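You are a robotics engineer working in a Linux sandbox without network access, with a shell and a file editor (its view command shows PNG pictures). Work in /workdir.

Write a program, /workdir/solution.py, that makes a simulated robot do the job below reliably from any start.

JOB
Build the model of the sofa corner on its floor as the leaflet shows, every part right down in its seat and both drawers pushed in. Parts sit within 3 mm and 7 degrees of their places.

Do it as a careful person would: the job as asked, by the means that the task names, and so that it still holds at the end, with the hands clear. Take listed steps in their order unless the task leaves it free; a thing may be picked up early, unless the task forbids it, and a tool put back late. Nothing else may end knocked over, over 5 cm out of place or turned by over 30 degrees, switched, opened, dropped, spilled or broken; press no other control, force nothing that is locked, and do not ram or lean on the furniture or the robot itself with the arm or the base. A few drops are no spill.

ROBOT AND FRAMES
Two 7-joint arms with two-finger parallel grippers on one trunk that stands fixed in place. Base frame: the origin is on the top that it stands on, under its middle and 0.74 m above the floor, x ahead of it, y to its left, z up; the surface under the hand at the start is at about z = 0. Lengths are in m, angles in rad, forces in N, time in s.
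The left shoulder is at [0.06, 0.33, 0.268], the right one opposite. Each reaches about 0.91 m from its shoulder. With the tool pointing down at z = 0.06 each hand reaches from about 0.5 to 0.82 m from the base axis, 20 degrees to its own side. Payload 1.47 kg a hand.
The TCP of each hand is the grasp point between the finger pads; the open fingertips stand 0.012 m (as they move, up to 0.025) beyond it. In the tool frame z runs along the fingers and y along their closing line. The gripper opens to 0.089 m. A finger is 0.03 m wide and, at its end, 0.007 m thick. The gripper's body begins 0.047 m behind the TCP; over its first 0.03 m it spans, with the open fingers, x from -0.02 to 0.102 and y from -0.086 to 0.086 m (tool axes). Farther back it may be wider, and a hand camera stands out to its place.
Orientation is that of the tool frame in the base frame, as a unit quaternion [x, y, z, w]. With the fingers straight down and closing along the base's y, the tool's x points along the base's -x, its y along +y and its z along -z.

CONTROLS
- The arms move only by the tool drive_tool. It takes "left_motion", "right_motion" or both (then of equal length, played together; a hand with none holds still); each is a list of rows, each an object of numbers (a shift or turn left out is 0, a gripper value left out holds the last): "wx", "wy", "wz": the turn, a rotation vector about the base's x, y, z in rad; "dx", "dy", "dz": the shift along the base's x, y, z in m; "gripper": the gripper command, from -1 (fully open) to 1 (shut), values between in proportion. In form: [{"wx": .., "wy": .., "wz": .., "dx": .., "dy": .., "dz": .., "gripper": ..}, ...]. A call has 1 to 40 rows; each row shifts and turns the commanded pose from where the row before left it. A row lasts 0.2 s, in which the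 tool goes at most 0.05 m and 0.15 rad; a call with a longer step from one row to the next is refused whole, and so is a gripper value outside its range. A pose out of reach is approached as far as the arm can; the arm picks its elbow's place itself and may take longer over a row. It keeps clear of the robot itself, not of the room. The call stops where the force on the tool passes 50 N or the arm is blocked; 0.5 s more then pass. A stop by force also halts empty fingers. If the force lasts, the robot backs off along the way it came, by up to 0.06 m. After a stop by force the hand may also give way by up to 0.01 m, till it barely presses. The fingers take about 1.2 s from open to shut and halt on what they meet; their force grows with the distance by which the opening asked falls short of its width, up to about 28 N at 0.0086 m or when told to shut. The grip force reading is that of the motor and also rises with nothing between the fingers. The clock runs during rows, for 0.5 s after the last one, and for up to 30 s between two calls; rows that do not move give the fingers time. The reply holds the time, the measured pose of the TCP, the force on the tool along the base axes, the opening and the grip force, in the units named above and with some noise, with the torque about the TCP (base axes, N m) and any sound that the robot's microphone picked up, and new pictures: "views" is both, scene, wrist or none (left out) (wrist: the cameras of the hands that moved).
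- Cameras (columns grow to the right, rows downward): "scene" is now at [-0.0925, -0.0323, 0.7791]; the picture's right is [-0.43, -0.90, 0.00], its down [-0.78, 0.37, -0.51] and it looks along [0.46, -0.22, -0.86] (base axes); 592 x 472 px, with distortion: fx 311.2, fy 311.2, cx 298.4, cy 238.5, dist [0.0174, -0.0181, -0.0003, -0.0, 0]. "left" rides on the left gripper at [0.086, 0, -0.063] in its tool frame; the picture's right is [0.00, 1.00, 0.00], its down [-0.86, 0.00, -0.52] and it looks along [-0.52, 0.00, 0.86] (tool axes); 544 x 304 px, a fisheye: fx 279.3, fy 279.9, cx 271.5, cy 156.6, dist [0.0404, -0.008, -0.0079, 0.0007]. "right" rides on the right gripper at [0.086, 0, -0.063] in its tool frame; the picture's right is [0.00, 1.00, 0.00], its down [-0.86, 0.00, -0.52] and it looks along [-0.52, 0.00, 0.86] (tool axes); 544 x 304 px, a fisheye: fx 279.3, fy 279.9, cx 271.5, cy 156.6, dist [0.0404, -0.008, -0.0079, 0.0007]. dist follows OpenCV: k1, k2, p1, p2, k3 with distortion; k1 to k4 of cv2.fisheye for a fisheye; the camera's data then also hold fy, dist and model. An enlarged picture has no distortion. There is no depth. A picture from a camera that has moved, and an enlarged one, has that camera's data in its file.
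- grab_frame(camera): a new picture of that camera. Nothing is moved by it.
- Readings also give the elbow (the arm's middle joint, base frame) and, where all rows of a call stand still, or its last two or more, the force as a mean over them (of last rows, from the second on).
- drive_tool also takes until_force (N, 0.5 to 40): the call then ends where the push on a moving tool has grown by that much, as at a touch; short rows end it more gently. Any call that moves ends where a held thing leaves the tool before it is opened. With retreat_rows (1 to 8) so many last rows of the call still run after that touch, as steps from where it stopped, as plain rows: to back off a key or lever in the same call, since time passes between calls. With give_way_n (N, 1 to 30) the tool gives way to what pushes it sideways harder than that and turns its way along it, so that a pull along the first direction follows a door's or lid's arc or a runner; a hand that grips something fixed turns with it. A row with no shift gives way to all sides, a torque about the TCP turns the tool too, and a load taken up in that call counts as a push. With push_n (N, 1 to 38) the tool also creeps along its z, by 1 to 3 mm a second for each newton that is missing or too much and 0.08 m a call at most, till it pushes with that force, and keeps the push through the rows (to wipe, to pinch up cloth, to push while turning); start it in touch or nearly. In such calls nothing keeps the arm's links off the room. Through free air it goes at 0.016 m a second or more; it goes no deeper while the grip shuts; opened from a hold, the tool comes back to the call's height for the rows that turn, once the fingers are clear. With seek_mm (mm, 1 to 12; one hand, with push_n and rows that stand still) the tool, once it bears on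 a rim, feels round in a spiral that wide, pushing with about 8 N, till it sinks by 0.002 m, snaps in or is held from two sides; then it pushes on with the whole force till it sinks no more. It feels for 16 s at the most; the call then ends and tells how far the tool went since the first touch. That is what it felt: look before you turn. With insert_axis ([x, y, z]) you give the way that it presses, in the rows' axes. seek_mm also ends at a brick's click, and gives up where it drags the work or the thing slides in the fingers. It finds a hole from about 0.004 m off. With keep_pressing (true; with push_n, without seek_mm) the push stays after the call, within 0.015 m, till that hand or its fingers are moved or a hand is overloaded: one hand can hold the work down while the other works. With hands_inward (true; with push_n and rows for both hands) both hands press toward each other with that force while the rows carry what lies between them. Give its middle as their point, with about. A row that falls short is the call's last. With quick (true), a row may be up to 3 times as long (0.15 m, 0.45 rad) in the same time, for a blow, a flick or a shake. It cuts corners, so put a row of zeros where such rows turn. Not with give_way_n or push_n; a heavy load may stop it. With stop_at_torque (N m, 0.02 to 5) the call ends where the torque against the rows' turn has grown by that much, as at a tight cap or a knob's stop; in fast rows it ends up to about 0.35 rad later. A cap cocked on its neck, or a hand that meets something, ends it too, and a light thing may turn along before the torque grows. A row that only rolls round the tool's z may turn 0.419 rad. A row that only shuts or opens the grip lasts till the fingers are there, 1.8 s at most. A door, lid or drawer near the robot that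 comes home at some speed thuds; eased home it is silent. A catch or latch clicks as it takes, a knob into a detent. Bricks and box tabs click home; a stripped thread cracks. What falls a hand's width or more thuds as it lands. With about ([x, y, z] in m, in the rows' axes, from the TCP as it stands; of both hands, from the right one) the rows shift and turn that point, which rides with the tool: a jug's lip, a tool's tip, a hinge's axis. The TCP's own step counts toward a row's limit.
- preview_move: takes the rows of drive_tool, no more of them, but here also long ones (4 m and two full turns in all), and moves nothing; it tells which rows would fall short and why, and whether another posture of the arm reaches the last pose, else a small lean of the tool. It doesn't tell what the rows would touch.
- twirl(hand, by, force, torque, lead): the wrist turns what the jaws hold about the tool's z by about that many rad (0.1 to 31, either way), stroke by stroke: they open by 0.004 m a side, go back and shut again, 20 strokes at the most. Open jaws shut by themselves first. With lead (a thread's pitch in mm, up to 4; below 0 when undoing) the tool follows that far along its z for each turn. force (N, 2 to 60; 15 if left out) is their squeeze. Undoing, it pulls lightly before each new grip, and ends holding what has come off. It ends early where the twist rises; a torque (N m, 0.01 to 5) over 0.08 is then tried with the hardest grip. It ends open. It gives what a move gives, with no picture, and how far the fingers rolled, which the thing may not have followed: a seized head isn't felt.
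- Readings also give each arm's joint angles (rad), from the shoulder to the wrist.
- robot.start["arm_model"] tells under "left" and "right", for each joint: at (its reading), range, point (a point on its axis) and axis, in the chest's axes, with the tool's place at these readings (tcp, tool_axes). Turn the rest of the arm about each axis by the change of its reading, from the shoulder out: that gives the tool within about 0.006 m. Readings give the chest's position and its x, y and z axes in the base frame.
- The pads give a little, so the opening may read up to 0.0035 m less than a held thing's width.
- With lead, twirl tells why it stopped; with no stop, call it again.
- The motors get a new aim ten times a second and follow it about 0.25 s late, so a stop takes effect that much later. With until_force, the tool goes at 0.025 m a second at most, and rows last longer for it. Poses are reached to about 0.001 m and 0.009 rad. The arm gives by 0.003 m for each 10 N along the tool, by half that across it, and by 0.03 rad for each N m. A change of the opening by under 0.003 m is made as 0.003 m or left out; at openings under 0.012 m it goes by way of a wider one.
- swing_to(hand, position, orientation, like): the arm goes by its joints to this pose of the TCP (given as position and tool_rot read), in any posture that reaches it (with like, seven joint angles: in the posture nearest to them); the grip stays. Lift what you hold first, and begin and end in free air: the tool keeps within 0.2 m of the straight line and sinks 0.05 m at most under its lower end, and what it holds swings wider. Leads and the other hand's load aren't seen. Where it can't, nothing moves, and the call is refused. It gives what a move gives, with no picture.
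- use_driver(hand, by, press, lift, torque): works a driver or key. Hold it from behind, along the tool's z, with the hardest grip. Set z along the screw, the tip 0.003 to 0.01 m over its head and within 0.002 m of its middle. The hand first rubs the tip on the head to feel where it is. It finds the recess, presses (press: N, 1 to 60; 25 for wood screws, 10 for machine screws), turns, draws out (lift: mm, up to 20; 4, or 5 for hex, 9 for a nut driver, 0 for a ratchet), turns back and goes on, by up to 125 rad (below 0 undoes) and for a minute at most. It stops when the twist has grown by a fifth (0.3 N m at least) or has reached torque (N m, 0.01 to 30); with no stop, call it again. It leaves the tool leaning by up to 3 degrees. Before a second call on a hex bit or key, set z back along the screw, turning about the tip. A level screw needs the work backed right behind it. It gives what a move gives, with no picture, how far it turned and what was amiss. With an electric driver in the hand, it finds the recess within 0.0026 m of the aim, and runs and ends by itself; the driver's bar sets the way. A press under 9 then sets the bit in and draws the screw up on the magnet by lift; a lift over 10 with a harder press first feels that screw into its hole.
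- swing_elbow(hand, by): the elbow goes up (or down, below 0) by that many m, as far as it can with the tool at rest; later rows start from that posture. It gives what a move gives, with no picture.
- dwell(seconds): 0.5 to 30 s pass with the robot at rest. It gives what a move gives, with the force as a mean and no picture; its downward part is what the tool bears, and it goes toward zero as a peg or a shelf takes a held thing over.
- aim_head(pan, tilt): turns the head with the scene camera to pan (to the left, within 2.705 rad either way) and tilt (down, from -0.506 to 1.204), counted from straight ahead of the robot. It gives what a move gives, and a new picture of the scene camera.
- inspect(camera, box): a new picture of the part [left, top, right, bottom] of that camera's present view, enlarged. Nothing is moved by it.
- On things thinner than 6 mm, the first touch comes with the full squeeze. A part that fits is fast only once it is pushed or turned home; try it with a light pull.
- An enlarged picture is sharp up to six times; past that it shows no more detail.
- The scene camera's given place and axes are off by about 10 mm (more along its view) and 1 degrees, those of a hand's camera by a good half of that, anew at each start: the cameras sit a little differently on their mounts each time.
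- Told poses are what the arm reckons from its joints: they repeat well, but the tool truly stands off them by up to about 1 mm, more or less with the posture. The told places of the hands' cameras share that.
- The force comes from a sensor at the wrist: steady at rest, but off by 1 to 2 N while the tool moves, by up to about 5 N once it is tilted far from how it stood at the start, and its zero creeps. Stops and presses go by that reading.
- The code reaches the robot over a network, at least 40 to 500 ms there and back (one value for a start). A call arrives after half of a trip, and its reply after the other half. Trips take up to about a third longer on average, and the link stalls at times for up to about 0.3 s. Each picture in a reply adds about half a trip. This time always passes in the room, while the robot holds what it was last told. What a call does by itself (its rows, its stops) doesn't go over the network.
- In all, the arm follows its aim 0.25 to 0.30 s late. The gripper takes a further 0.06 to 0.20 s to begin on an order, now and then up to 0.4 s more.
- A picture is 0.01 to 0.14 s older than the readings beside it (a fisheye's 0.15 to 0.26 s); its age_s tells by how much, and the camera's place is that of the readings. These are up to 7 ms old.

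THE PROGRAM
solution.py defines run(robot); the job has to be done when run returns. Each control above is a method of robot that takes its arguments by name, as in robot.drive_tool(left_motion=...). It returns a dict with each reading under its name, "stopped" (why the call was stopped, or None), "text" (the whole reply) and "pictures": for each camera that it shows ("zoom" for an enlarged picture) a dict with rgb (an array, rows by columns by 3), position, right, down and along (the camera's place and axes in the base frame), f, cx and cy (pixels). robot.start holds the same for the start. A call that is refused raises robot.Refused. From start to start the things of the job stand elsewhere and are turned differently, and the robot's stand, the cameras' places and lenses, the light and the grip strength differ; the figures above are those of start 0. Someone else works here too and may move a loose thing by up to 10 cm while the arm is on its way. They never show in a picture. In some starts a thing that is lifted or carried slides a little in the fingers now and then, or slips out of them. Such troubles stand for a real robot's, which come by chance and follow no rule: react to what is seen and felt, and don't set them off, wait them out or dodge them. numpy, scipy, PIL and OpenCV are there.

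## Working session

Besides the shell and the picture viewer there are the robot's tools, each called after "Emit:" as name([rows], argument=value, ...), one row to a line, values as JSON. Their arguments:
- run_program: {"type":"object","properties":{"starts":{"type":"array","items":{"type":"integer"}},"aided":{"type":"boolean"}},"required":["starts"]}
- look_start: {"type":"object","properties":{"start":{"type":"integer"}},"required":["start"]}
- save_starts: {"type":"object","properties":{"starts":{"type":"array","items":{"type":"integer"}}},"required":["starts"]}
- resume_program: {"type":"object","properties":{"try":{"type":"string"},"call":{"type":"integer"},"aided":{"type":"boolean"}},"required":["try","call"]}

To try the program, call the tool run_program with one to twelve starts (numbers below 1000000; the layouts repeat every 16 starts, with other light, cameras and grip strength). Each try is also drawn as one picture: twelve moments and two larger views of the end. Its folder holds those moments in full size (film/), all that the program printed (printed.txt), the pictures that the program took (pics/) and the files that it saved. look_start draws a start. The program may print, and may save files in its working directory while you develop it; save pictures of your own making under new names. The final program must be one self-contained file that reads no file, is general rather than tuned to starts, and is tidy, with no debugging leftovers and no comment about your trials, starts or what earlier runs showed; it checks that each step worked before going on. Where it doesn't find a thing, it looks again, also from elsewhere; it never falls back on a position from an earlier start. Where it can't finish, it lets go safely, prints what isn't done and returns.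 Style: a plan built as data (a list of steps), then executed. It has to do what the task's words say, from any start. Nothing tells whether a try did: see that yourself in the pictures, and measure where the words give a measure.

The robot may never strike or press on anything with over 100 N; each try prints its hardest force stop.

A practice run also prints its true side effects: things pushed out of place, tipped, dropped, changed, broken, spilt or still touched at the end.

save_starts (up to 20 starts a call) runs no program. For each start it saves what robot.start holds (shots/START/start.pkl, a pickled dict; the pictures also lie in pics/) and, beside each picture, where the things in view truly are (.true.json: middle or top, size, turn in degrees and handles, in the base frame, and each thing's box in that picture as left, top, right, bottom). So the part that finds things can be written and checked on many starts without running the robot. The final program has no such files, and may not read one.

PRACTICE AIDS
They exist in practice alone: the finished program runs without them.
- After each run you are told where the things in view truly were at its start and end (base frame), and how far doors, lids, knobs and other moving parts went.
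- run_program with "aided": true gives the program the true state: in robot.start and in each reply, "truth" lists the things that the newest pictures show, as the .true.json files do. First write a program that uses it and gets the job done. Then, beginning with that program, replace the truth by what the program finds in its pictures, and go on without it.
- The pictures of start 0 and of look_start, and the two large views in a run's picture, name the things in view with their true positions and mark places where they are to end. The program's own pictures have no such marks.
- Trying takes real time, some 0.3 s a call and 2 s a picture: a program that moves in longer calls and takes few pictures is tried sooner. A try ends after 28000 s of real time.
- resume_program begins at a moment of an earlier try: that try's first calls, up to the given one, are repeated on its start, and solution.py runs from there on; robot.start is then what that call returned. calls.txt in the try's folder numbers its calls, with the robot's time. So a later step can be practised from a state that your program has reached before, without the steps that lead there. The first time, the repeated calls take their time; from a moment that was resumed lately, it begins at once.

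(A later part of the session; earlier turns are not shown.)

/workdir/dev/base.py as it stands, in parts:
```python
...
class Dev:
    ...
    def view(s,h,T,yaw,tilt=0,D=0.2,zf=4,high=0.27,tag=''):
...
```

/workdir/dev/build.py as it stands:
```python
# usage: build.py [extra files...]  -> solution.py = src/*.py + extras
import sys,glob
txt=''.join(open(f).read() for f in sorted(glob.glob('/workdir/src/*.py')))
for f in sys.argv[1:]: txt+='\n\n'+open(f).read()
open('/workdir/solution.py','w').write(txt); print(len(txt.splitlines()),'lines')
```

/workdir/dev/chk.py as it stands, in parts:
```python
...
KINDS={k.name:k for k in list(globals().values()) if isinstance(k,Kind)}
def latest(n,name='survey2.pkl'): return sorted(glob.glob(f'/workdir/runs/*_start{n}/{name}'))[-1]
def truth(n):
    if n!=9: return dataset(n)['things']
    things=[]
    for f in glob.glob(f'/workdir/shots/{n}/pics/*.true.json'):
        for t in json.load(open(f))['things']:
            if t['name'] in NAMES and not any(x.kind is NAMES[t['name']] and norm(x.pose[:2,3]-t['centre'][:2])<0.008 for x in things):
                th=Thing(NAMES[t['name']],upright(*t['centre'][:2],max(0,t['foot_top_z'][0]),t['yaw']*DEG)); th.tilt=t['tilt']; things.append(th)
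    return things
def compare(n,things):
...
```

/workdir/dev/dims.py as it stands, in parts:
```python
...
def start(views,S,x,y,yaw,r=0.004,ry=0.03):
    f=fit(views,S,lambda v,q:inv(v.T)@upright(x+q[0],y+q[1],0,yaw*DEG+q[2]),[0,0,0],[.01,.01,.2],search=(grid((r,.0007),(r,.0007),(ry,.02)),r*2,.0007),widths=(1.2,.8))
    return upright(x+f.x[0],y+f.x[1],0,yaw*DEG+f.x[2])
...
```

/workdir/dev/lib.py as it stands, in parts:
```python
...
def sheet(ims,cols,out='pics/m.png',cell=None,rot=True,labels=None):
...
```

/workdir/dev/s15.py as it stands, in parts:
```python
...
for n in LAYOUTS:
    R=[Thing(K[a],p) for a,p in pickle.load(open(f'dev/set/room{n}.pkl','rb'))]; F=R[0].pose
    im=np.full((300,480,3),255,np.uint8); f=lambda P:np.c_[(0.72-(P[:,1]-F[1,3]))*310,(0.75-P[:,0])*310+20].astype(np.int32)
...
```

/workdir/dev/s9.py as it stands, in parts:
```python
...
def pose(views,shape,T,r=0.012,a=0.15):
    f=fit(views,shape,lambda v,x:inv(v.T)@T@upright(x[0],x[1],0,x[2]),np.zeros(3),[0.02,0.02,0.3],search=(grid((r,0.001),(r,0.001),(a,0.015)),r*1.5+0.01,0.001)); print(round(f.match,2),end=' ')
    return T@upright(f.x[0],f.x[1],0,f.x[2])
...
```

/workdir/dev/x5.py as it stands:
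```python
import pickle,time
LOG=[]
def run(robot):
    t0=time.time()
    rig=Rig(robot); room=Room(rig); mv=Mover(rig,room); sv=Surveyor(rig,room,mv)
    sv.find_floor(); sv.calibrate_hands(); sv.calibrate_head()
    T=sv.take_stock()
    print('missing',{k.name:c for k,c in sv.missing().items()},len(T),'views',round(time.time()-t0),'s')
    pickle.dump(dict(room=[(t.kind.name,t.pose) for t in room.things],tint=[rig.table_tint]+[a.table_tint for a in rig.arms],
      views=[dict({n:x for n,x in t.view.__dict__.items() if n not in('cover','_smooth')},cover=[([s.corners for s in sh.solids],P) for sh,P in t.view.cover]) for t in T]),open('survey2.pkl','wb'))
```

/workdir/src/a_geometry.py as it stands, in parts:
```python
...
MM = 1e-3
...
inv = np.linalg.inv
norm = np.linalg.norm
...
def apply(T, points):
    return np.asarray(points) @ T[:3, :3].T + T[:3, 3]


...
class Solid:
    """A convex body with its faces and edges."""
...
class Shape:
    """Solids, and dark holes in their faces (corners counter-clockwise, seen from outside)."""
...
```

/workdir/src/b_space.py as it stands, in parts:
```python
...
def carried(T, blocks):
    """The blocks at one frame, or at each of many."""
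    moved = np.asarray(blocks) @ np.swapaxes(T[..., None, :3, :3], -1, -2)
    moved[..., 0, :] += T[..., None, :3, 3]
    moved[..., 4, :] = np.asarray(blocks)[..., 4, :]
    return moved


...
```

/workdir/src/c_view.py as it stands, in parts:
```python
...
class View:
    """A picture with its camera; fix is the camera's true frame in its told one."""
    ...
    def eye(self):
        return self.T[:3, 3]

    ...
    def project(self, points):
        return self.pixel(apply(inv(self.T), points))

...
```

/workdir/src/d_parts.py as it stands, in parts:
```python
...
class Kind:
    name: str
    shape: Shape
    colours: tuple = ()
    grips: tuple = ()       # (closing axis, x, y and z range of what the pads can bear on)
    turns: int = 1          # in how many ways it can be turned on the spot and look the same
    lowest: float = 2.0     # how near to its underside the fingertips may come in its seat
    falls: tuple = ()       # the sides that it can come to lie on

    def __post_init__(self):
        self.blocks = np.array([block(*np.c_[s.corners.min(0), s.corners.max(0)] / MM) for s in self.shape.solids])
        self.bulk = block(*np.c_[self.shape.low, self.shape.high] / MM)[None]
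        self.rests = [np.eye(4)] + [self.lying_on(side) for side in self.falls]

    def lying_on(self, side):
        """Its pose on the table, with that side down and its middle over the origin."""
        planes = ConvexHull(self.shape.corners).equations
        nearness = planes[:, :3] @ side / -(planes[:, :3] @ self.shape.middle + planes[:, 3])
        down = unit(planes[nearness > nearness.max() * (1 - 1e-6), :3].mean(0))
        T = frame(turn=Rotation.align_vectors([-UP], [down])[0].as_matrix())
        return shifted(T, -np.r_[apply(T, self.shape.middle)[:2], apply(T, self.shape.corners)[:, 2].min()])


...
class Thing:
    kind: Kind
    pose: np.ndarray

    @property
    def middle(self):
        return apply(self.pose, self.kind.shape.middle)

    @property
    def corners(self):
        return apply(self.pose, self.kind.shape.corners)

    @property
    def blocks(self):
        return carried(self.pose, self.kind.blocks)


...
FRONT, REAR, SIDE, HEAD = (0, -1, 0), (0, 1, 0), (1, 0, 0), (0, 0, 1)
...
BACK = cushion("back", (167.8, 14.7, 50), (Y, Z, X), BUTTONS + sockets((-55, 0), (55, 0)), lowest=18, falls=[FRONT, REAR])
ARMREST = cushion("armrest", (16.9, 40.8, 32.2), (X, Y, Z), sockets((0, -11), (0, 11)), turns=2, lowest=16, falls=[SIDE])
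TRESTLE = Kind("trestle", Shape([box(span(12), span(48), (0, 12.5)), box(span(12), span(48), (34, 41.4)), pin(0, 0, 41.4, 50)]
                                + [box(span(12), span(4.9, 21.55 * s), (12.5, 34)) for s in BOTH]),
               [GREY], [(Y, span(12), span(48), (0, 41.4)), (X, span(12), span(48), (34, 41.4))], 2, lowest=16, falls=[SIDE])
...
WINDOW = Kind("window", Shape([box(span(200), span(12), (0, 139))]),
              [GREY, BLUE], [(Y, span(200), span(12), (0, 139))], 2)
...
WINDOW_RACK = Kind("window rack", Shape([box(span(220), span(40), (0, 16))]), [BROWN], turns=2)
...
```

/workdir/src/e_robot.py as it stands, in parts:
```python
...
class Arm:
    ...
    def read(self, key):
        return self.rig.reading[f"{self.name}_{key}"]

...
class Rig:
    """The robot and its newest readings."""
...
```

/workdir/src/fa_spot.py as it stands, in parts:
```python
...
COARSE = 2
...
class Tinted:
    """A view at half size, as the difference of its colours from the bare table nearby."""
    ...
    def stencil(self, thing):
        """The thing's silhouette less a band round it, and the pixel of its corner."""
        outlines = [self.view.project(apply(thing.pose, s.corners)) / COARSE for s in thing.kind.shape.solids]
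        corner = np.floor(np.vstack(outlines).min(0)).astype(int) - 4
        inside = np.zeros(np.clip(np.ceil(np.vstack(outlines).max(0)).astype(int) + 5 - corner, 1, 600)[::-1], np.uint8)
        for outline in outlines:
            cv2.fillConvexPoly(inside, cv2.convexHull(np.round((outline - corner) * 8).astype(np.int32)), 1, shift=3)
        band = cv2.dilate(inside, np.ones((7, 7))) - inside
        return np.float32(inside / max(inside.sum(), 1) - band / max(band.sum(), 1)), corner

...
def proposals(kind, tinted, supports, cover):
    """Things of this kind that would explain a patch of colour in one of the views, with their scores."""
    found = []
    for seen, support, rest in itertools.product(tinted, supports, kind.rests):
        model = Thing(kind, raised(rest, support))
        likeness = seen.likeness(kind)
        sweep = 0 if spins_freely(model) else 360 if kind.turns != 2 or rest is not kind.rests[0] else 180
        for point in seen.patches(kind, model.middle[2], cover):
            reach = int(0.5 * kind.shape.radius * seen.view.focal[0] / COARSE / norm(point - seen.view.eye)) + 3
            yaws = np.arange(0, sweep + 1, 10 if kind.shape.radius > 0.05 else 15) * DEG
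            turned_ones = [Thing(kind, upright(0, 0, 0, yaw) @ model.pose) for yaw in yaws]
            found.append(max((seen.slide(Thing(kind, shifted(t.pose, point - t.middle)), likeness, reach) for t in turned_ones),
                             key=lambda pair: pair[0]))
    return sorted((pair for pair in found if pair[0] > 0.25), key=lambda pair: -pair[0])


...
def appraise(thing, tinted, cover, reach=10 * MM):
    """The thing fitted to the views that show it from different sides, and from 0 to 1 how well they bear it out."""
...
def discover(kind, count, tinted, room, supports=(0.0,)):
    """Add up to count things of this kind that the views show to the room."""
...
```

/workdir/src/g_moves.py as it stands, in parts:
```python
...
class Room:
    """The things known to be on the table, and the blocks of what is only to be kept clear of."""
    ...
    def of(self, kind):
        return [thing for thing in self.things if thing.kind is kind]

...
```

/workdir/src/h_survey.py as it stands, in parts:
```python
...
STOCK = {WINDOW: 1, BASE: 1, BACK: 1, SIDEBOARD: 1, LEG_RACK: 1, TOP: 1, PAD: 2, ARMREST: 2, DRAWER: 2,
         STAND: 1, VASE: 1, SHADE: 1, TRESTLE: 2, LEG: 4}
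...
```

Emit:
run_program(starts=[0,1,2,3,4,6,7])

```text
start 0: the program ran to its end; ended at 285 s after 211 calls; force stops 0; side effects: none; picture: runs/018_start0/film.png
truly, at the start (base frame, m): model sofa leg middle [0.103, -0.178, 0.02], turned -41.0 degrees; model sofa leg middle [0.363, -0.011, 0.02], turned -155.0 degrees; model sofa leg middle [0.365, 0.296, 0.02], turned -65.0 degrees; model sofa leg middle [0.581, 0.06, 0.02], turned -95.0 degrees; model sofa base middle [0.294, 0.036, 0.012], turned -88.0 degrees; model seat pad middle [0.435, 0.094, 0.007], turned -94.0 degrees; model armrest middle [0.161, 0.176, 0.016], turned -69.0 degrees; model seat pad middle [0.44, 0.01, 0.007], turned -35.0 degrees; model armrest middle [0.265, 0.18, 0.016], turned -81.0 degrees; model sofa back middle [0.452, -0.23, 0.025], turned -90.0 degrees; model table trestle middle [0.134, -0.47, 0.025], turned -86.0 degrees; model table trestle middle [0.209, -0.496, 0.025], turned -58.0 degrees; model table top middle [0.13, -0.715, 0.005], turned -74.0 degrees; model lamp stand middle [0.374, -0.65, 0.056], turned 41.0 degrees; model lampshade middle [0.143, -0.549, 0.014], turned 105.0 degrees; model sideboard middle [0.328, -0.55, 0.039], turned 128.0 degrees
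truly, at the end (base frame, m): model sofa leg middle [0.103, -0.178, 0.02], turned -41.0 degrees; model sofa leg middle [0.363, -0.011, 0.02], turned -155.0 degrees; model sofa leg middle [0.365, 0.296, 0.02], turned -65.0 degrees; model sofa leg middle [0.581, 0.06, 0.02], turned -95.0 degrees; model sofa base middle [0.294, 0.036, 0.012], turned -88.0 degrees; model seat pad middle [0.435, 0.094, 0.007], turned -94.0 degrees; model armrest middle [0.161, 0.176, 0.016], turned -69.0 degrees; model seat pad middle [0.44, 0.01, 0.007], turned -35.0 degrees; model armrest middle [0.265, 0.18, 0.016], turned -81.0 degrees; model sofa back middle [0.452, -0.23, 0.025], turned -90.0 degrees; model table trestle middle [0.134, -0.47, 0.025], turned -86.0 degrees; model table trestle middle [0.209, -0.496, 0.025], turned -58.0 degrees; model table top middle [0.13, -0.715, 0.005], turned -74.0 degrees; model lamp stand middle [0.374, -0.65, 0.056], turned 41.0 degrees; model sideboard middle [0.328, -0.55, 0.039], turned 128.0 degrees; model drawer middle [0.627, -0.586, 0.01], turned 102.0 degrees
left 6 [0.32 0.23 0.23 0.31 0.25 0.23]
right 6 [0.11 0.26 0.21 0.17 0.15 0.21]
missing {'trestle': 1} 41 views 364 s

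start 1: the program ran to its end; ended at 189 s after 147 calls; force stops 0; side effects: none; picture: runs/018_start1/film.png
truly, at the start (base frame, m): model sofa leg middle [0.365, 0.152, 0.02], turned 170.0 degrees; model sofa leg middle [0.468, -0.131, 0.02], turned 126.0 degrees; model sofa leg middle [0.136, -0.169, 0.02], turned 99.0 degrees; model sofa base middle [0.295, 0.036, 0.012], turned -87.0 degrees; model seat pad middle [0.093, 0.2, 0.007], turned 69.0 degrees; model armrest middle [0.106, 0.047, 0.016], turned -70.0 degrees; model seat pad middle [0.375, 0.001, 0.007], turned -104.0 degrees; model armrest middle [0.165, 0.129, 0.016], turned -11.0 degrees; model sofa back middle [0.328, 0.291, 0.025], turned -14.0 degrees; model table trestle middle [0.149, -0.384, 0.025], turned -95.0 degrees; model table top middle [0.301, -0.503, 0.005], turned 94.0 degrees; model sideboard middle [0.387, -0.513, 0.039], turned -97.0 degrees; model drawer middle [0.31, -0.637, 0.01], turned -143.0 degrees; model drawer middle [0.393, -0.672, 0.01], turned -175.0 degrees; model window middle [0.509, -0.574, 0.076], turned -120.0 degrees; model leaflet middle [0.61, -0.177, 0.133], turned -88.0 degrees
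truly, at the end (base frame, m): model sofa leg middle [0.365, 0.152, 0.02], turned 170.0 degrees; model sofa leg middle [0.13, -0.056, 0.02], turned -151.0 degrees; model sofa leg middle [0.468, -0.131, 0.02], turned 126.0 degrees; model sofa leg middle [0.136, -0.169, 0.02], turned 99.0 degrees; model sofa base middle [0.295, 0.036, 0.012], turned -87.0 degrees; model seat pad middle [0.093, 0.2, 0.007], turned 69.0 degrees; model armrest middle [0.106, 0.047, 0.016], turned -70.0 degrees; model seat pad middle [0.375, 0.001, 0.007], turned -104.0 degrees; model armrest middle [0.165, 0.129, 0.016], turned -11.0 degrees; model sofa back middle [0.328, 0.291, 0.025], turned -14.0 degrees; model table trestle middle [0.149, -0.384, 0.025], turned -95.0 degrees; model table top middle [0.301, -0.503, 0.005], turned 94.0 degrees; model lamp stand middle [0.238, -0.767, 0.056], turned -54.0 degrees; model lampshade middle [0.03, -0.573, 0.014], turned -107.0 degrees; model sideboard middle [0.387, -0.513, 0.039], turned -97.0 degrees; model drawer middle [0.31, -0.637, 0.01], turned -143.0 degrees
left 6 [0.38 0.14 0.22 0.26 0.8  0.34]
right 6 [0.8  0.48 0.2  0.44 0.38 0.5 ]
missing {} 20 views 316 s

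start 2: the program ran to its end; ended at 190 s after 145 calls; force stops 0; side effects: none; picture: runs/018_start2/film.png
truly, at the start (base frame, m): model sofa leg middle [0.078, 0.147, 0.02], turned 157.0 degrees; model sofa leg middle [0.338, 0.259, 0.02], turned 160.0 degrees; model sofa leg middle [0.388, 0.183, 0.02], turned 52.0 degrees; model sofa leg middle [0.326, 0.184, 0.02], turned -147.0 degrees; model sofa base middle [0.3, 0.032, 0.012], turned -88.0 degrees; model seat pad middle [0.382, -0.023, 0.007], turned -175.0 degrees; model armrest middle [0.153, -0.075, 0.016], turned -153.0 degrees; model seat pad middle [0.549, 0.0, 0.007], turned 9.0 degrees; model armrest middle [0.397, 0.045, 0.016], turned -106.0 degrees; model sofa back middle [0.552, 0.144, 0.025], turned -161.0 degrees; model table trestle middle [0.116, -0.428, 0.025], turned -94.0 degrees; model table trestle middle [0.215, -0.559, 0.025], turned -123.0 degrees; model table top middle [0.11, -0.51, 0.005], turned -135.0 degrees; model lamp stand middle [0.59, -0.668, 0.056], turned 77.0 degrees; model lampshade middle [0.163, -0.623, 0.014], turned -169.0 degrees; model sideboard middle [0.344, -0.514, 0.039], turned -28.0 degrees
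truly, at the end (base frame, m): model sofa leg middle [0.078, 0.147, 0.02], turned 157.0 degrees; model sofa leg middle [0.338, 0.259, 0.02], turned 160.0 degrees; model sofa leg middle [0.388, 0.183, 0.02], turned 52.0 degrees; model sofa leg middle [0.326, 0.184, 0.02], turned -147.0 degrees; model sofa base middle [0.3, 0.032, 0.012], turned -88.0 degrees; model seat pad middle [0.382, -0.023, 0.007], turned -175.0 degrees; model armrest middle [0.153, -0.075, 0.016], turned -153.0 degrees; model seat pad middle [0.549, 0.0, 0.007], turned 9.0 degrees; model armrest middle [0.397, 0.045, 0.016], turned -106.0 degrees; model sofa back middle [0.552, 0.144, 0.025], turned -161.0 degrees; model table trestle middle [0.116, -0.428, 0.025], turned -94.0 degrees; model table trestle middle [0.215, -0.559, 0.025], turned -123.0 degrees; model table top middle [0.11, -0.51, 0.005], turned -135.0 degrees; model lamp stand middle [0.59, -0.668, 0.056], turned 77.0 degrees; model lampshade middle [0.163, -0.623, 0.014], turned -169.0 degrees; model sideboard middle [0.344, -0.514, 0.039], turned -28.0 degrees
left 6 [0.35 0.17 0.2  0.3  0.32 0.81]
right 6 [0.26 0.19 0.28 0.2  0.2  0.54]
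missing {} 20 views 299 s

start 3: the program ran to its end; ended at 185 s after 151 calls; force stops 0; side effects: none; picture: runs/018_start3/film.png
truly, at the start (base frame, m): model sofa leg middle [0.446, 0.23, 0.02], turned 29.0 degrees; model sofa leg middle [0.079, 0.167, 0.02], turned 50.0 degrees; model sofa leg middle [0.121, 0.23, 0.02], turned -71.0 degrees; model sofa leg middle [0.449, 0.315, 0.02], turned 83.0 degrees; model sofa base middle [0.294, 0.256, 0.012], turned -96.0 degrees; model seat pad middle [0.388, 0.433, 0.007], turned -112.0 degrees; model armrest middle [0.56, 0.263, 0.016], turned 63.0 degrees; model seat pad middle [0.382, 0.192, 0.007], turned 87.0 degrees; model armrest middle [0.548, 0.323, 0.016], turned -32.0 degrees; model sofa back middle [0.478, 0.116, 0.025], turned 94.0 degrees; model table trestle middle [0.16, -0.243, 0.025], turned -129.0 degrees; model table trestle middle [0.287, -0.282, 0.025], turned -109.0 degrees; model table top middle [0.069, -0.143, 0.005], turned -85.0 degrees; model lamp stand middle [0.281, -0.48, 0.056], turned -138.0 degrees; model lampshade middle [0.196, -0.323, 0.014], turned -139.0 degrees; model sideboard middle [0.586, -0.373, 0.039], turned -85.0 degrees
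truly, at the end (base frame, m): model sofa leg middle [0.446, 0.23, 0.02], turned 29.0 degrees; model sofa leg middle [0.079, 0.167, 0.02], turned 50.0 degrees; model sofa leg middle [0.121, 0.23, 0.02], turned -71.0 degrees; model sofa leg middle [0.449, 0.315, 0.02], turned 83.0 degrees; model sofa base middle [0.294, 0.256, 0.012], turned -96.0 degrees; model seat pad middle [0.388, 0.433, 0.007], turned -112.0 degrees; model armrest middle [0.56, 0.263, 0.016], turned 63.0 degrees; model seat pad middle [0.382, 0.192, 0.007], turned 87.0 degrees; model armrest middle [0.548, 0.323, 0.016], turned -32.0 degrees; model sofa back middle [0.478, 0.116, 0.025], turned 94.0 degrees; model table trestle middle [0.16, -0.243, 0.025], turned -129.0 degrees; model table trestle middle [0.287, -0.282, 0.025], turned -109.0 degrees; model table top middle [0.069, -0.143, 0.005], turned -85.0 degrees; model lamp stand middle [0.281, -0.48, 0.056], turned -138.0 degrees; model lampshade middle [0.196, -0.323, 0.014], turned -139.0 degrees; model sideboard middle [0.586, -0.373, 0.039], turned -85.0 degrees
left 6 [0.24 0.26 0.25 0.23 0.21 0.12]
right 6 [0.23 0.18 0.24 0.2  0.24 0.31]
missing {} 22 views 328 s

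start 4: the program ran to its end; ended at 311 s after 229 calls; force stops 0; side effects: none; picture: runs/018_start4/film.png
truly, at the start (base frame, m): model sofa leg middle [0.425, 0.297, 0.02], turned 161.0 degrees; model sofa leg middle [0.332, 0.465, 0.02], turned -76.0 degrees; model sofa leg middle [0.435, 0.361, 0.02], turned -34.0 degrees; model sofa leg middle [0.161, 0.322, 0.02], turned -122.0 degrees; model sofa base middle [0.318, 0.351, 0.012], turned -103.0 degrees; model seat pad middle [0.206, 0.516, 0.007], turned 77.0 degrees; model armrest middle [0.29, 0.507, 0.016], turned 122.0 degrees; model seat pad middle [0.133, 0.204, 0.007], turned -151.0 degrees; model armrest middle [0.473, 0.117, 0.016], turned 160.0 degrees; model sofa back middle [0.508, 0.452, 0.025], turned 88.0 degrees; model table trestle middle [0.153, -0.095, 0.025], turned -75.0 degrees; model table trestle middle [0.208, -0.25, 0.025], turned -94.0 degrees; model table top middle [0.069, -0.144, 0.005], turned 99.0 degrees; model lamp stand middle [0.234, -0.205, 0.056], turned -166.0 degrees; model lampshade middle [0.361, -0.447, 0.014], turned -4.0 degrees; model sideboard middle [0.477, -0.032, 0.039], turned 89.0 degrees
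truly, at the end (base frame, m): model sofa leg middle [0.425, 0.297, 0.02], turned 161.0 degrees; model sofa leg middle [0.332, 0.465, 0.02], turned -76.0 degrees; model sofa leg middle [0.435, 0.361, 0.02], turned -34.0 degrees; model sofa leg middle [0.161, 0.322, 0.02], turned -122.0 degrees; model sofa base middle [0.318, 0.351, 0.012], turned -103.0 degrees; model seat pad middle [0.206, 0.516, 0.007], turned 77.0 degrees; model armrest middle [0.29, 0.507, 0.016], turned 122.0 degrees; model seat pad middle [0.133, 0.204, 0.007], turned -151.0 degrees; model armrest middle [0.473, 0.117, 0.016], turned 160.0 degrees; model sofa back middle [0.508, 0.452, 0.025], turned 88.0 degrees; model table trestle middle [0.153, -0.095, 0.025], turned -75.0 degrees; model table trestle middle [0.208, -0.25, 0.025], turned -94.0 degrees; model table top middle [0.069, -0.144, 0.005], turned 99.0 degrees; model lamp stand middle [0.234, -0.205, 0.056], turned -166.0 degrees; model lampshade middle [0.361, -0.447, 0.014], turned -4.0 degrees; model sideboard middle [0.477, -0.032, 0.039], turned 89.0 degrees
right 6 [0.22 0.23 0.43 0.32 0.29 0.18]
left 6 [0.3  0.08 0.27 0.09 0.29 0.22]
missing {'trestle': 1} 46 views 381 s

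start 6: the program ran to its end; ended at 220 s after 143 calls; force stops 0; side effects: none; picture: runs/018_start6/film.png
truly, at the start (base frame, m): model sofa leg middle [0.27, 0.158, 0.02], turned 45.0 degrees; model sofa leg middle [0.145, -0.235, 0.02], turned -125.0 degrees; model sofa leg middle [0.138, 0.037, 0.02], turned -139.0 degrees; model sofa leg middle [0.355, 0.197, 0.02], turned 74.0 degrees; model sofa base middle [0.31, 0.043, 0.012], turned -85.0 degrees; model seat pad middle [0.561, 0.126, 0.007], turned -34.0 degrees; model armrest middle [0.233, 0.24, 0.016], turned 50.0 degrees; model seat pad middle [0.505, 0.038, 0.007], turned -162.0 degrees; model armrest middle [0.321, 0.209, 0.016], turned -2.0 degrees; model sofa back middle [0.408, 0.074, 0.025], turned -104.0 degrees; model table trestle middle [0.13, -0.41, 0.025], turned -76.0 degrees; model table trestle middle [0.225, -0.524, 0.025], turned -85.0 degrees; model table top middle [0.355, -0.512, 0.005], turned -113.0 degrees; model lamp stand middle [0.115, -0.524, 0.056], turned -11.0 degrees; model lampshade middle [0.159, -0.694, 0.014], turned 142.0 degrees; model sideboard middle [0.271, -0.658, 0.039], turned -80.0 degrees
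truly, at the end (base frame, m): model sofa leg middle [0.27, 0.158, 0.02], turned 45.0 degrees; model sofa leg middle [0.145, -0.235, 0.02], turned -125.0 degrees; model sofa leg middle [0.138, 0.037, 0.02], turned -139.0 degrees; model sofa leg middle [0.355, 0.197, 0.02], turned 74.0 degrees; model sofa base middle [0.31, 0.043, 0.012], turned -85.0 degrees; model seat pad middle [0.561, 0.126, 0.007], turned -34.0 degrees; model armrest middle [0.233, 0.24, 0.016], turned 50.0 degrees; model seat pad middle [0.505, 0.038, 0.007], turned -162.0 degrees; model armrest middle [0.321, 0.209, 0.016], turned -2.0 degrees; model sofa back middle [0.408, 0.074, 0.025], turned -104.0 degrees; model table trestle middle [0.13, -0.41, 0.025], turned -76.0 degrees; model table trestle middle [0.225, -0.524, 0.025], turned -85.0 degrees; model table top middle [0.355, -0.512, 0.005], turned -113.0 degrees; model lamp stand middle [0.115, -0.524, 0.056], turned -11.0 degrees; model sideboard middle [0.271, -0.658, 0.039], turned -80.0 degrees; model drawer middle [0.398, -0.613, 0.01], turned 74.0 degrees
left 6 [0.22 0.15 0.24 0.21 0.24 0.24]
right 6 [0.23 0.24 0.22 0.22 0.3  0.34]
missing {} 20 views 317 s

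start 7: the program ran to its end; ended at 352 s after 227 calls; force stops 0; side effects: none; picture: runs/018_start7/film.png
truly, at the start (base frame, m): model sofa leg middle [0.132, 0.116, 0.02], turned -154.0 degrees; model sofa leg middle [0.066, 0.191, 0.02], turned -37.0 degrees; model sofa leg middle [0.361, 0.408, 0.02], turned 96.0 degrees; model sofa leg middle [0.291, 0.448, 0.02], turned -87.0 degrees; model sofa base middle [0.312, 0.247, 0.012], turned -105.0 degrees; model seat pad middle [0.472, 0.45, 0.007], turned -102.0 degrees; model armrest middle [0.23, 0.389, 0.016], turned 135.0 degrees; model seat pad middle [0.464, 0.115, 0.007], turned 88.0 degrees; model armrest middle [0.361, 0.475, 0.016], turned 30.0 degrees; model sofa back middle [0.541, 0.295, 0.025], turned -142.0 degrees; model table trestle middle [0.128, -0.142, 0.025], turned -92.0 degrees; model table trestle middle [0.185, -0.335, 0.025], turned -69.0 degrees; model table top middle [0.307, -0.302, 0.005], turned -83.0 degrees; model lamp stand middle [0.1, -0.427, 0.056], turned -54.0 degrees; model lampshade middle [0.254, -0.481, 0.014], turned -132.0 degrees; model sideboard middle [0.394, -0.325, 0.039], turned -100.0 degrees
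truly, at the end (base frame, m): model sofa leg middle [0.132, 0.116, 0.02], turned -154.0 degrees; model sofa leg middle [0.066, 0.191, 0.02], turned -37.0 degrees; model sofa leg middle [0.361, 0.408, 0.02], turned 96.0 degrees; model sofa leg middle [0.291, 0.448, 0.02], turned -87.0 degrees; model sofa base middle [0.312, 0.247, 0.012], turned -105.0 degrees; model seat pad middle [0.472, 0.45, 0.007], turned -102.0 degrees; model armrest middle [0.23, 0.389, 0.016], turned 135.0 degrees; model seat pad middle [0.464, 0.115, 0.007], turned 88.0 degrees; model armrest middle [0.361, 0.475, 0.016], turned 30.0 degrees; model sofa back middle [0.541, 0.295, 0.025], turned -142.0 degrees; model table trestle middle [0.128, -0.142, 0.025], turned -92.0 degrees; model table trestle middle [0.185, -0.335, 0.025], turned -69.0 degrees; model table top middle [0.307, -0.302, 0.005], turned -83.0 degrees; model lamp stand middle [0.1, -0.427, 0.056], turned -54.0 degrees; model lampshade middle [0.254, -0.481, 0.014], turned -132.0 degrees; model sideboard middle [0.394, -0.325, 0.039], turned -100.0 degrees
left 6 [0.17 0.23 0.17 0.25 0.27 0.23]
right 6 [0.98 0.37 0.29 0.38 0.41 0.35]
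missing {'trestle': 1} 45 views 385 s
```

```bash
cd /workdir && python dev/chk.py 0 1 2 3 4 6 7; cat runs/018_start0/calls.txt | tail -5
```

```text
0 23 truth 16 med 0.7 ['trestle d78.4 yaw27 up1.0 tilt0'] []
1 24 truth 20 med 1.3 ['trestle d134.0 yaw-10 up1.0 tilt0'] []
2 24 truth 16 med 1.1 [] []
3 24 truth 16 med 1.1 ['leg d4.8 yaw0 up1.0 tilt0', 'leg d4.5 yaw0 up1.0 tilt0'] []
4 23 truth 16 med 1.5 ['trestle d164.2 yaw19 up1.0 tilt0'] []
6 24 truth 16 med 2.0 ['leg d3.6 yaw0 up1.0 tilt0', 'trestle d3.4 yaw1 up1.0 tilt0'] []
7 23 truth 16 med 1.0 ['trestle d200.3 yaw-25 up1.0 tilt0'] ['vase lying [ 0.67 -0.28]']
207 281.4 s inspect
208 283.3 s swing_to
209 283.4 s preview_move
210 284.8 s drive_tool
211 284.9 s inspect
```

```bash
cd /workdir && cat > dev/d2.py <<'E'
# offline access to survey2.pkl
exec(open('/workdir/dev/chk.py').read().split("if __name__")[0])
LOG=[]
class FakeRobot:
    class Refused(Exception): pass
    def __init__(s,n): s.start=pickle.load(open(f'/workdir/shots/{n%16}/start.pkl','rb'))
def load2(n,views=True):
    o=pickle.load(open(latest(n),'rb'))
    rig=Rig(FakeRobot(n)); room=Room(rig); room.things=[Thing(KINDS[k],P) for k,P in o['room']]
    T=[]
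    if views:
        for d in o['views']:
            v=View.__new__(View); v.__dict__.update(d); v._smooth=None
            v.cover=[(Shape([Solid(c/MM,outlined=False) for c in cs]),P) for cs,P in d['cover']]
            k=0 if 'tool' not in d else 1+int(norm(v.eye[:2]-rig.arms[1].chain.foot[:2])<norm(v.eye[:2]-rig.arms[0].chain.foot[:2]))
            T.append(Tinted(v,o['tint'][k]))
    return rig,room,T
E
cat > dev/u1.py <<'E'
exec(open('/workdir/dev/d2.py').read())
ims=[];lab=[]
for n in map(int,sys.argv[1:]):
    rig,room,T=load2(n)
    for t in [t for t in truth(n) if t.kind is TRESTLE]:
        if min(norm(x.middle-t.middle) for x in room.of(TRESTLE))<0.01: continue
        cover=room.cover(); m,th=appraise(t,T,cover); print(n,m,th.info)
        for v in th.views[:5]:
            p=v.project(t.middle).astype(int); r=int(v.focal[0]*0.05/norm(v.eye-t.middle))
            im=cv2.copyMakeBorder(v.rgb[...,::-1],r,r,r,r,0)[p[1]:p[1]+2*r,p[0]:p[0]+2*r]; ims.append(im); lab.append(n)
        while len(ims)%5: ims.append(np.zeros((10,10,3),np.uint8)); lab.append('')
sheet(ims,5,cell=190,rot=False,labels=lab)
E
rm -f pics/m.png; python dev/u1.py 0 1 4 7
```

```text
0 0.3283839841122688 ([0.36, 0.35, 0.36, 0.31, 0.36], 0.78)
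1 0.20972378041946574 ([0.33, 0.3, 0.34, 0.32, 0.34], 0.64)
4 0.2955577192033526 ([0.33, 0.39, 0.29, 0.45, 0.4], 0.72)
7 0.3618968273202689 ([0.39, 0.33, 0.33, 0.33, 0.48], 0.79)
```

View /workdir/pics/m.png

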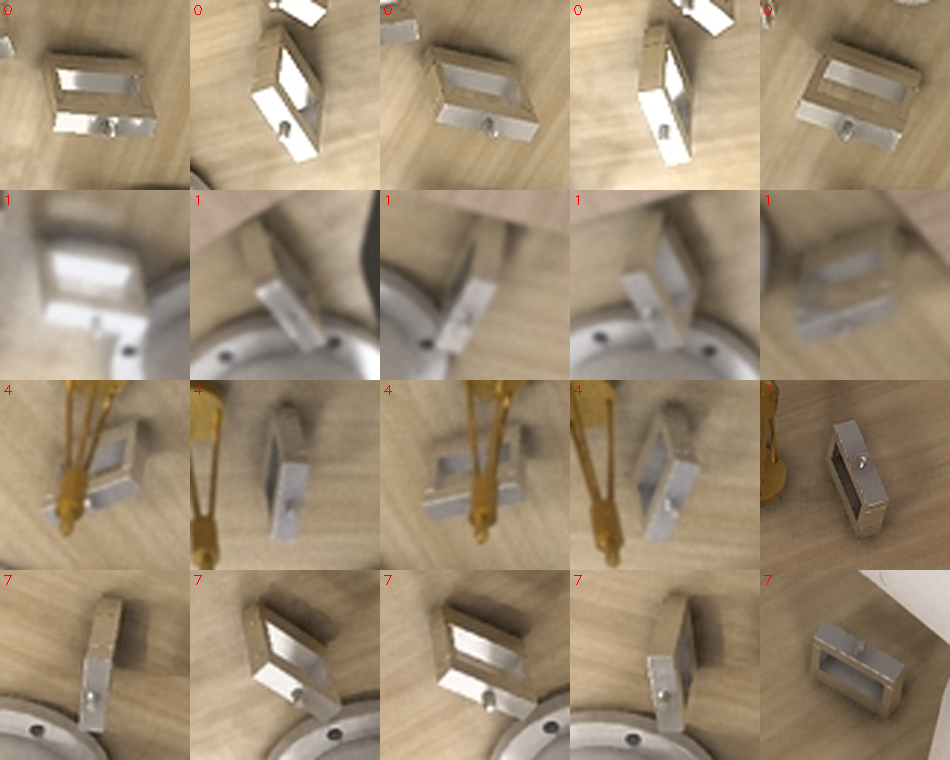

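```bash
cd /workdir && python - <<'E'
import re
p='src/d_parts.py'; s=open(p).read()
s=s.replace("""    falls: tuple = ()       # the sides that it can come to lie on
""","""    falls: tuple = ()       # the sides that it can come to lie on
    mirrors: bool = False   # its sides mirror the table, so only upper faces show its colour
""")
s=s.replace("2, lowest=16, falls=[SIDE])\nTOP","2, lowest=16, falls=[SIDE], mirrors=True)\nTOP")
s=s.replace("""    @property
    def blocks(self):
        return carried(self.pose, self.kind.blocks)
""","""    @property
    def blocks(self):
        return carried(self.pose, self.kind.blocks)

    @property
    def coloured(self):
        \"\"\"For each solid, the corners of what shows the part's colour.\"\"\"
        clouds = [apply(self.pose, solid.corners) for solid in self.kind.shape.solids]
        return [c[c[:, 2] > c[:, 2].max() - 1 * MM] for c in clouds] if self.kind.mirrors else clouds
""")
open(p,'w').write(s)
p='src/fa_spot.py'; s=open(p).read()
s=s.replace("outlines = [self.view.project(apply(thing.pose, s.corners)) / COARSE for s in thing.kind.shape.solids]","outlines = [self.view.project(cloud) / COARSE for cloud in thing.coloured]")
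s=s.replace("reach = int(0.5 * kind.shape.radius *","reach = int((0.8 if kind.mirrors else 0.5) * kind.shape.radius *")
open(p,'w').write(s)
E
cat > dev/u2.py <<'E'
# redo discovery offline for given kinds: u2.py kinds layouts...
exec(open('/workdir/dev/d2.py').read())
kinds=list(STOCK) if sys.argv[1]=='all' else [KINDS[k] for k in sys.argv[1].split(',')]
for n in map(int,sys.argv[2:]):
    rig,room,T=load2(n); T=T[:20+(n==3)*2]; t0=time.time()
    order=list(STOCK)
    first=min(order.index(k) for k in kinds)
    keep=[t for t in room.things if t.kind not in kinds]
    room.things=[t for t in keep if t.kind not in STOCK or order.index(t.kind)<first]
    if WINDOW in kinds: room.things=[t for t in room.things if t.kind is not WINDOW_RACK]
    for k in order[first:]:
        if k in kinds:
            LOG.clear(); f=discover(k,STOCK[k],T,room)
            if k is WINDOW: room.things+=[Thing(WINDOW_RACK,x.pose@inv(WINDOW.rests[0])) for x in f]
            if len(kinds)<4: print('  ',k.name,[(round(m,2),t.middle[:2].round(2).tolist(),'L' if t.pose[2,2]<.9 else '') for m,t in sorted(LOG[0][1],key=lambda p:-p[0])[:STOCK[k]+3]])
        else: room.things+=[t for t in keep if t.kind is k]
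    compare(n,room.things)
    if sys.argv[1]=='all': pickle.dump([(t.kind.name,t.pose) for t in room.things],open(f'dev/set/room{n}.pkl','wb')); print(round(time.time()-t0),'s')
E
(python dev/u2.py trestle 0 1 2 3 > /tmp/a.txt &  python dev/u2.py trestle 4 5 6 7 9 > /tmp/b.txt; wait); cat /tmp/a.txt /tmp/b.txt | sed 's/np.float64//g'
```

```text
   trestle [((0.52), [0.21, -0.5], ''), ((0.44), [0.13, -0.47], ''), ((0.07), [0.53, -0.02], ''), ((0.07), [0.53, -0.02], ''), ((0.06), [0.5, -0.32], '')]
0 24 truth 16 med 0.7 [] []
   trestle [((0.29), [0.17, -0.52], ''), ((0.27), [0.15, -0.38], ''), ((0.16), [0.47, -0.87], ''), ((0.11), [0.51, 0.0], ''), ((0.06), [0.52, -0.09], '')]
1 24 truth 20 med 1.3 [] []
   trestle [((0.49), [0.21, -0.56], ''), ((0.38), [0.12, -0.43], ''), ((0.38), [0.12, -0.43], ''), ((0.01), [0.21, -0.56], 'L'), ((0.01), [0.55, -0.52], '')]
2 24 truth 16 med 1.1 [] []
   trestle [((0.49), [0.29, -0.28], ''), ((0.46), [0.16, -0.24], ''), ((0.45), [0.16, -0.24], ''), ((0.07), [0.5, -0.68], ''), ((0.07), [0.5, -0.68], '')]
3 24 truth 16 med 1.1 ['leg d4.8 yaw0 up1.0 tilt0', 'leg d4.5 yaw0 up1.0 tilt0'] []
   trestle [((0.44), [0.15, -0.1], ''), ((0.39), [0.21, -0.25], ''), ((0.07), [0.49, -0.57], ''), ((0.06), [0.42, -0.66], ''), ((0.05), [0.42, -0.68], '')]
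4 24 truth 16 med 1.4 [] []
   trestle [((0.3), [0.17, -0.53], ''), ((0.28), [0.18, -0.53], ''), ((0.26), [0.18, -0.61], ''), ((0.11), [0.5, -0.18], ''), ((0.09), [0.5, -0.05], '')]
5 24 truth 17 med 1.6 ['leg d5.6 yaw0 up1.0 tilt0', 'leg d5.9 yaw0 up1.0 tilt0', 'trestle d3.0 yaw7 up1.0 tilt0', 'trestle d3.8 yaw3 up1.0 tilt0'] []
   trestle [((0.41), [0.22, -0.53], ''), ((0.41), [0.22, -0.53], ''), ((0.38), [0.13, -0.41], ''), ((0.38), [0.13, -0.41], ''), ((0.1), [0.12, 0.35], '')]
6 24 truth 16 med 2.0 ['leg d3.6 yaw0 up1.0 tilt0', 'trestle d3.1 yaw-1 up1.0 tilt0'] []
   trestle [((0.45), [0.13, -0.14], ''), ((0.42), [0.18, -0.34], ''), ((0.06), [0.49, -0.67], ''), ((0.05), [0.24, -0.79], ''), ((0.05), [0.24, -0.76], '')]
7 24 truth 16 med 1.0 ['trestle d3.1 yaw0 up1.0 tilt0'] ['vase lying [ 0.67 -0.28]']
   trestle [((0.51), [0.28, -0.45], ''), ((0.51), [0.28, -0.45], ''), ((0.46), [0.26, -0.53], ''), ((0.37), [0.26, -0.53], ''), ((0.35), [0.27, -0.45], '')]
9 24 truth 16 med 1.2 [] []
```

```bash
cd /workdir && python dev/build.py dev/x5.py
```

```text
1396 lines
```

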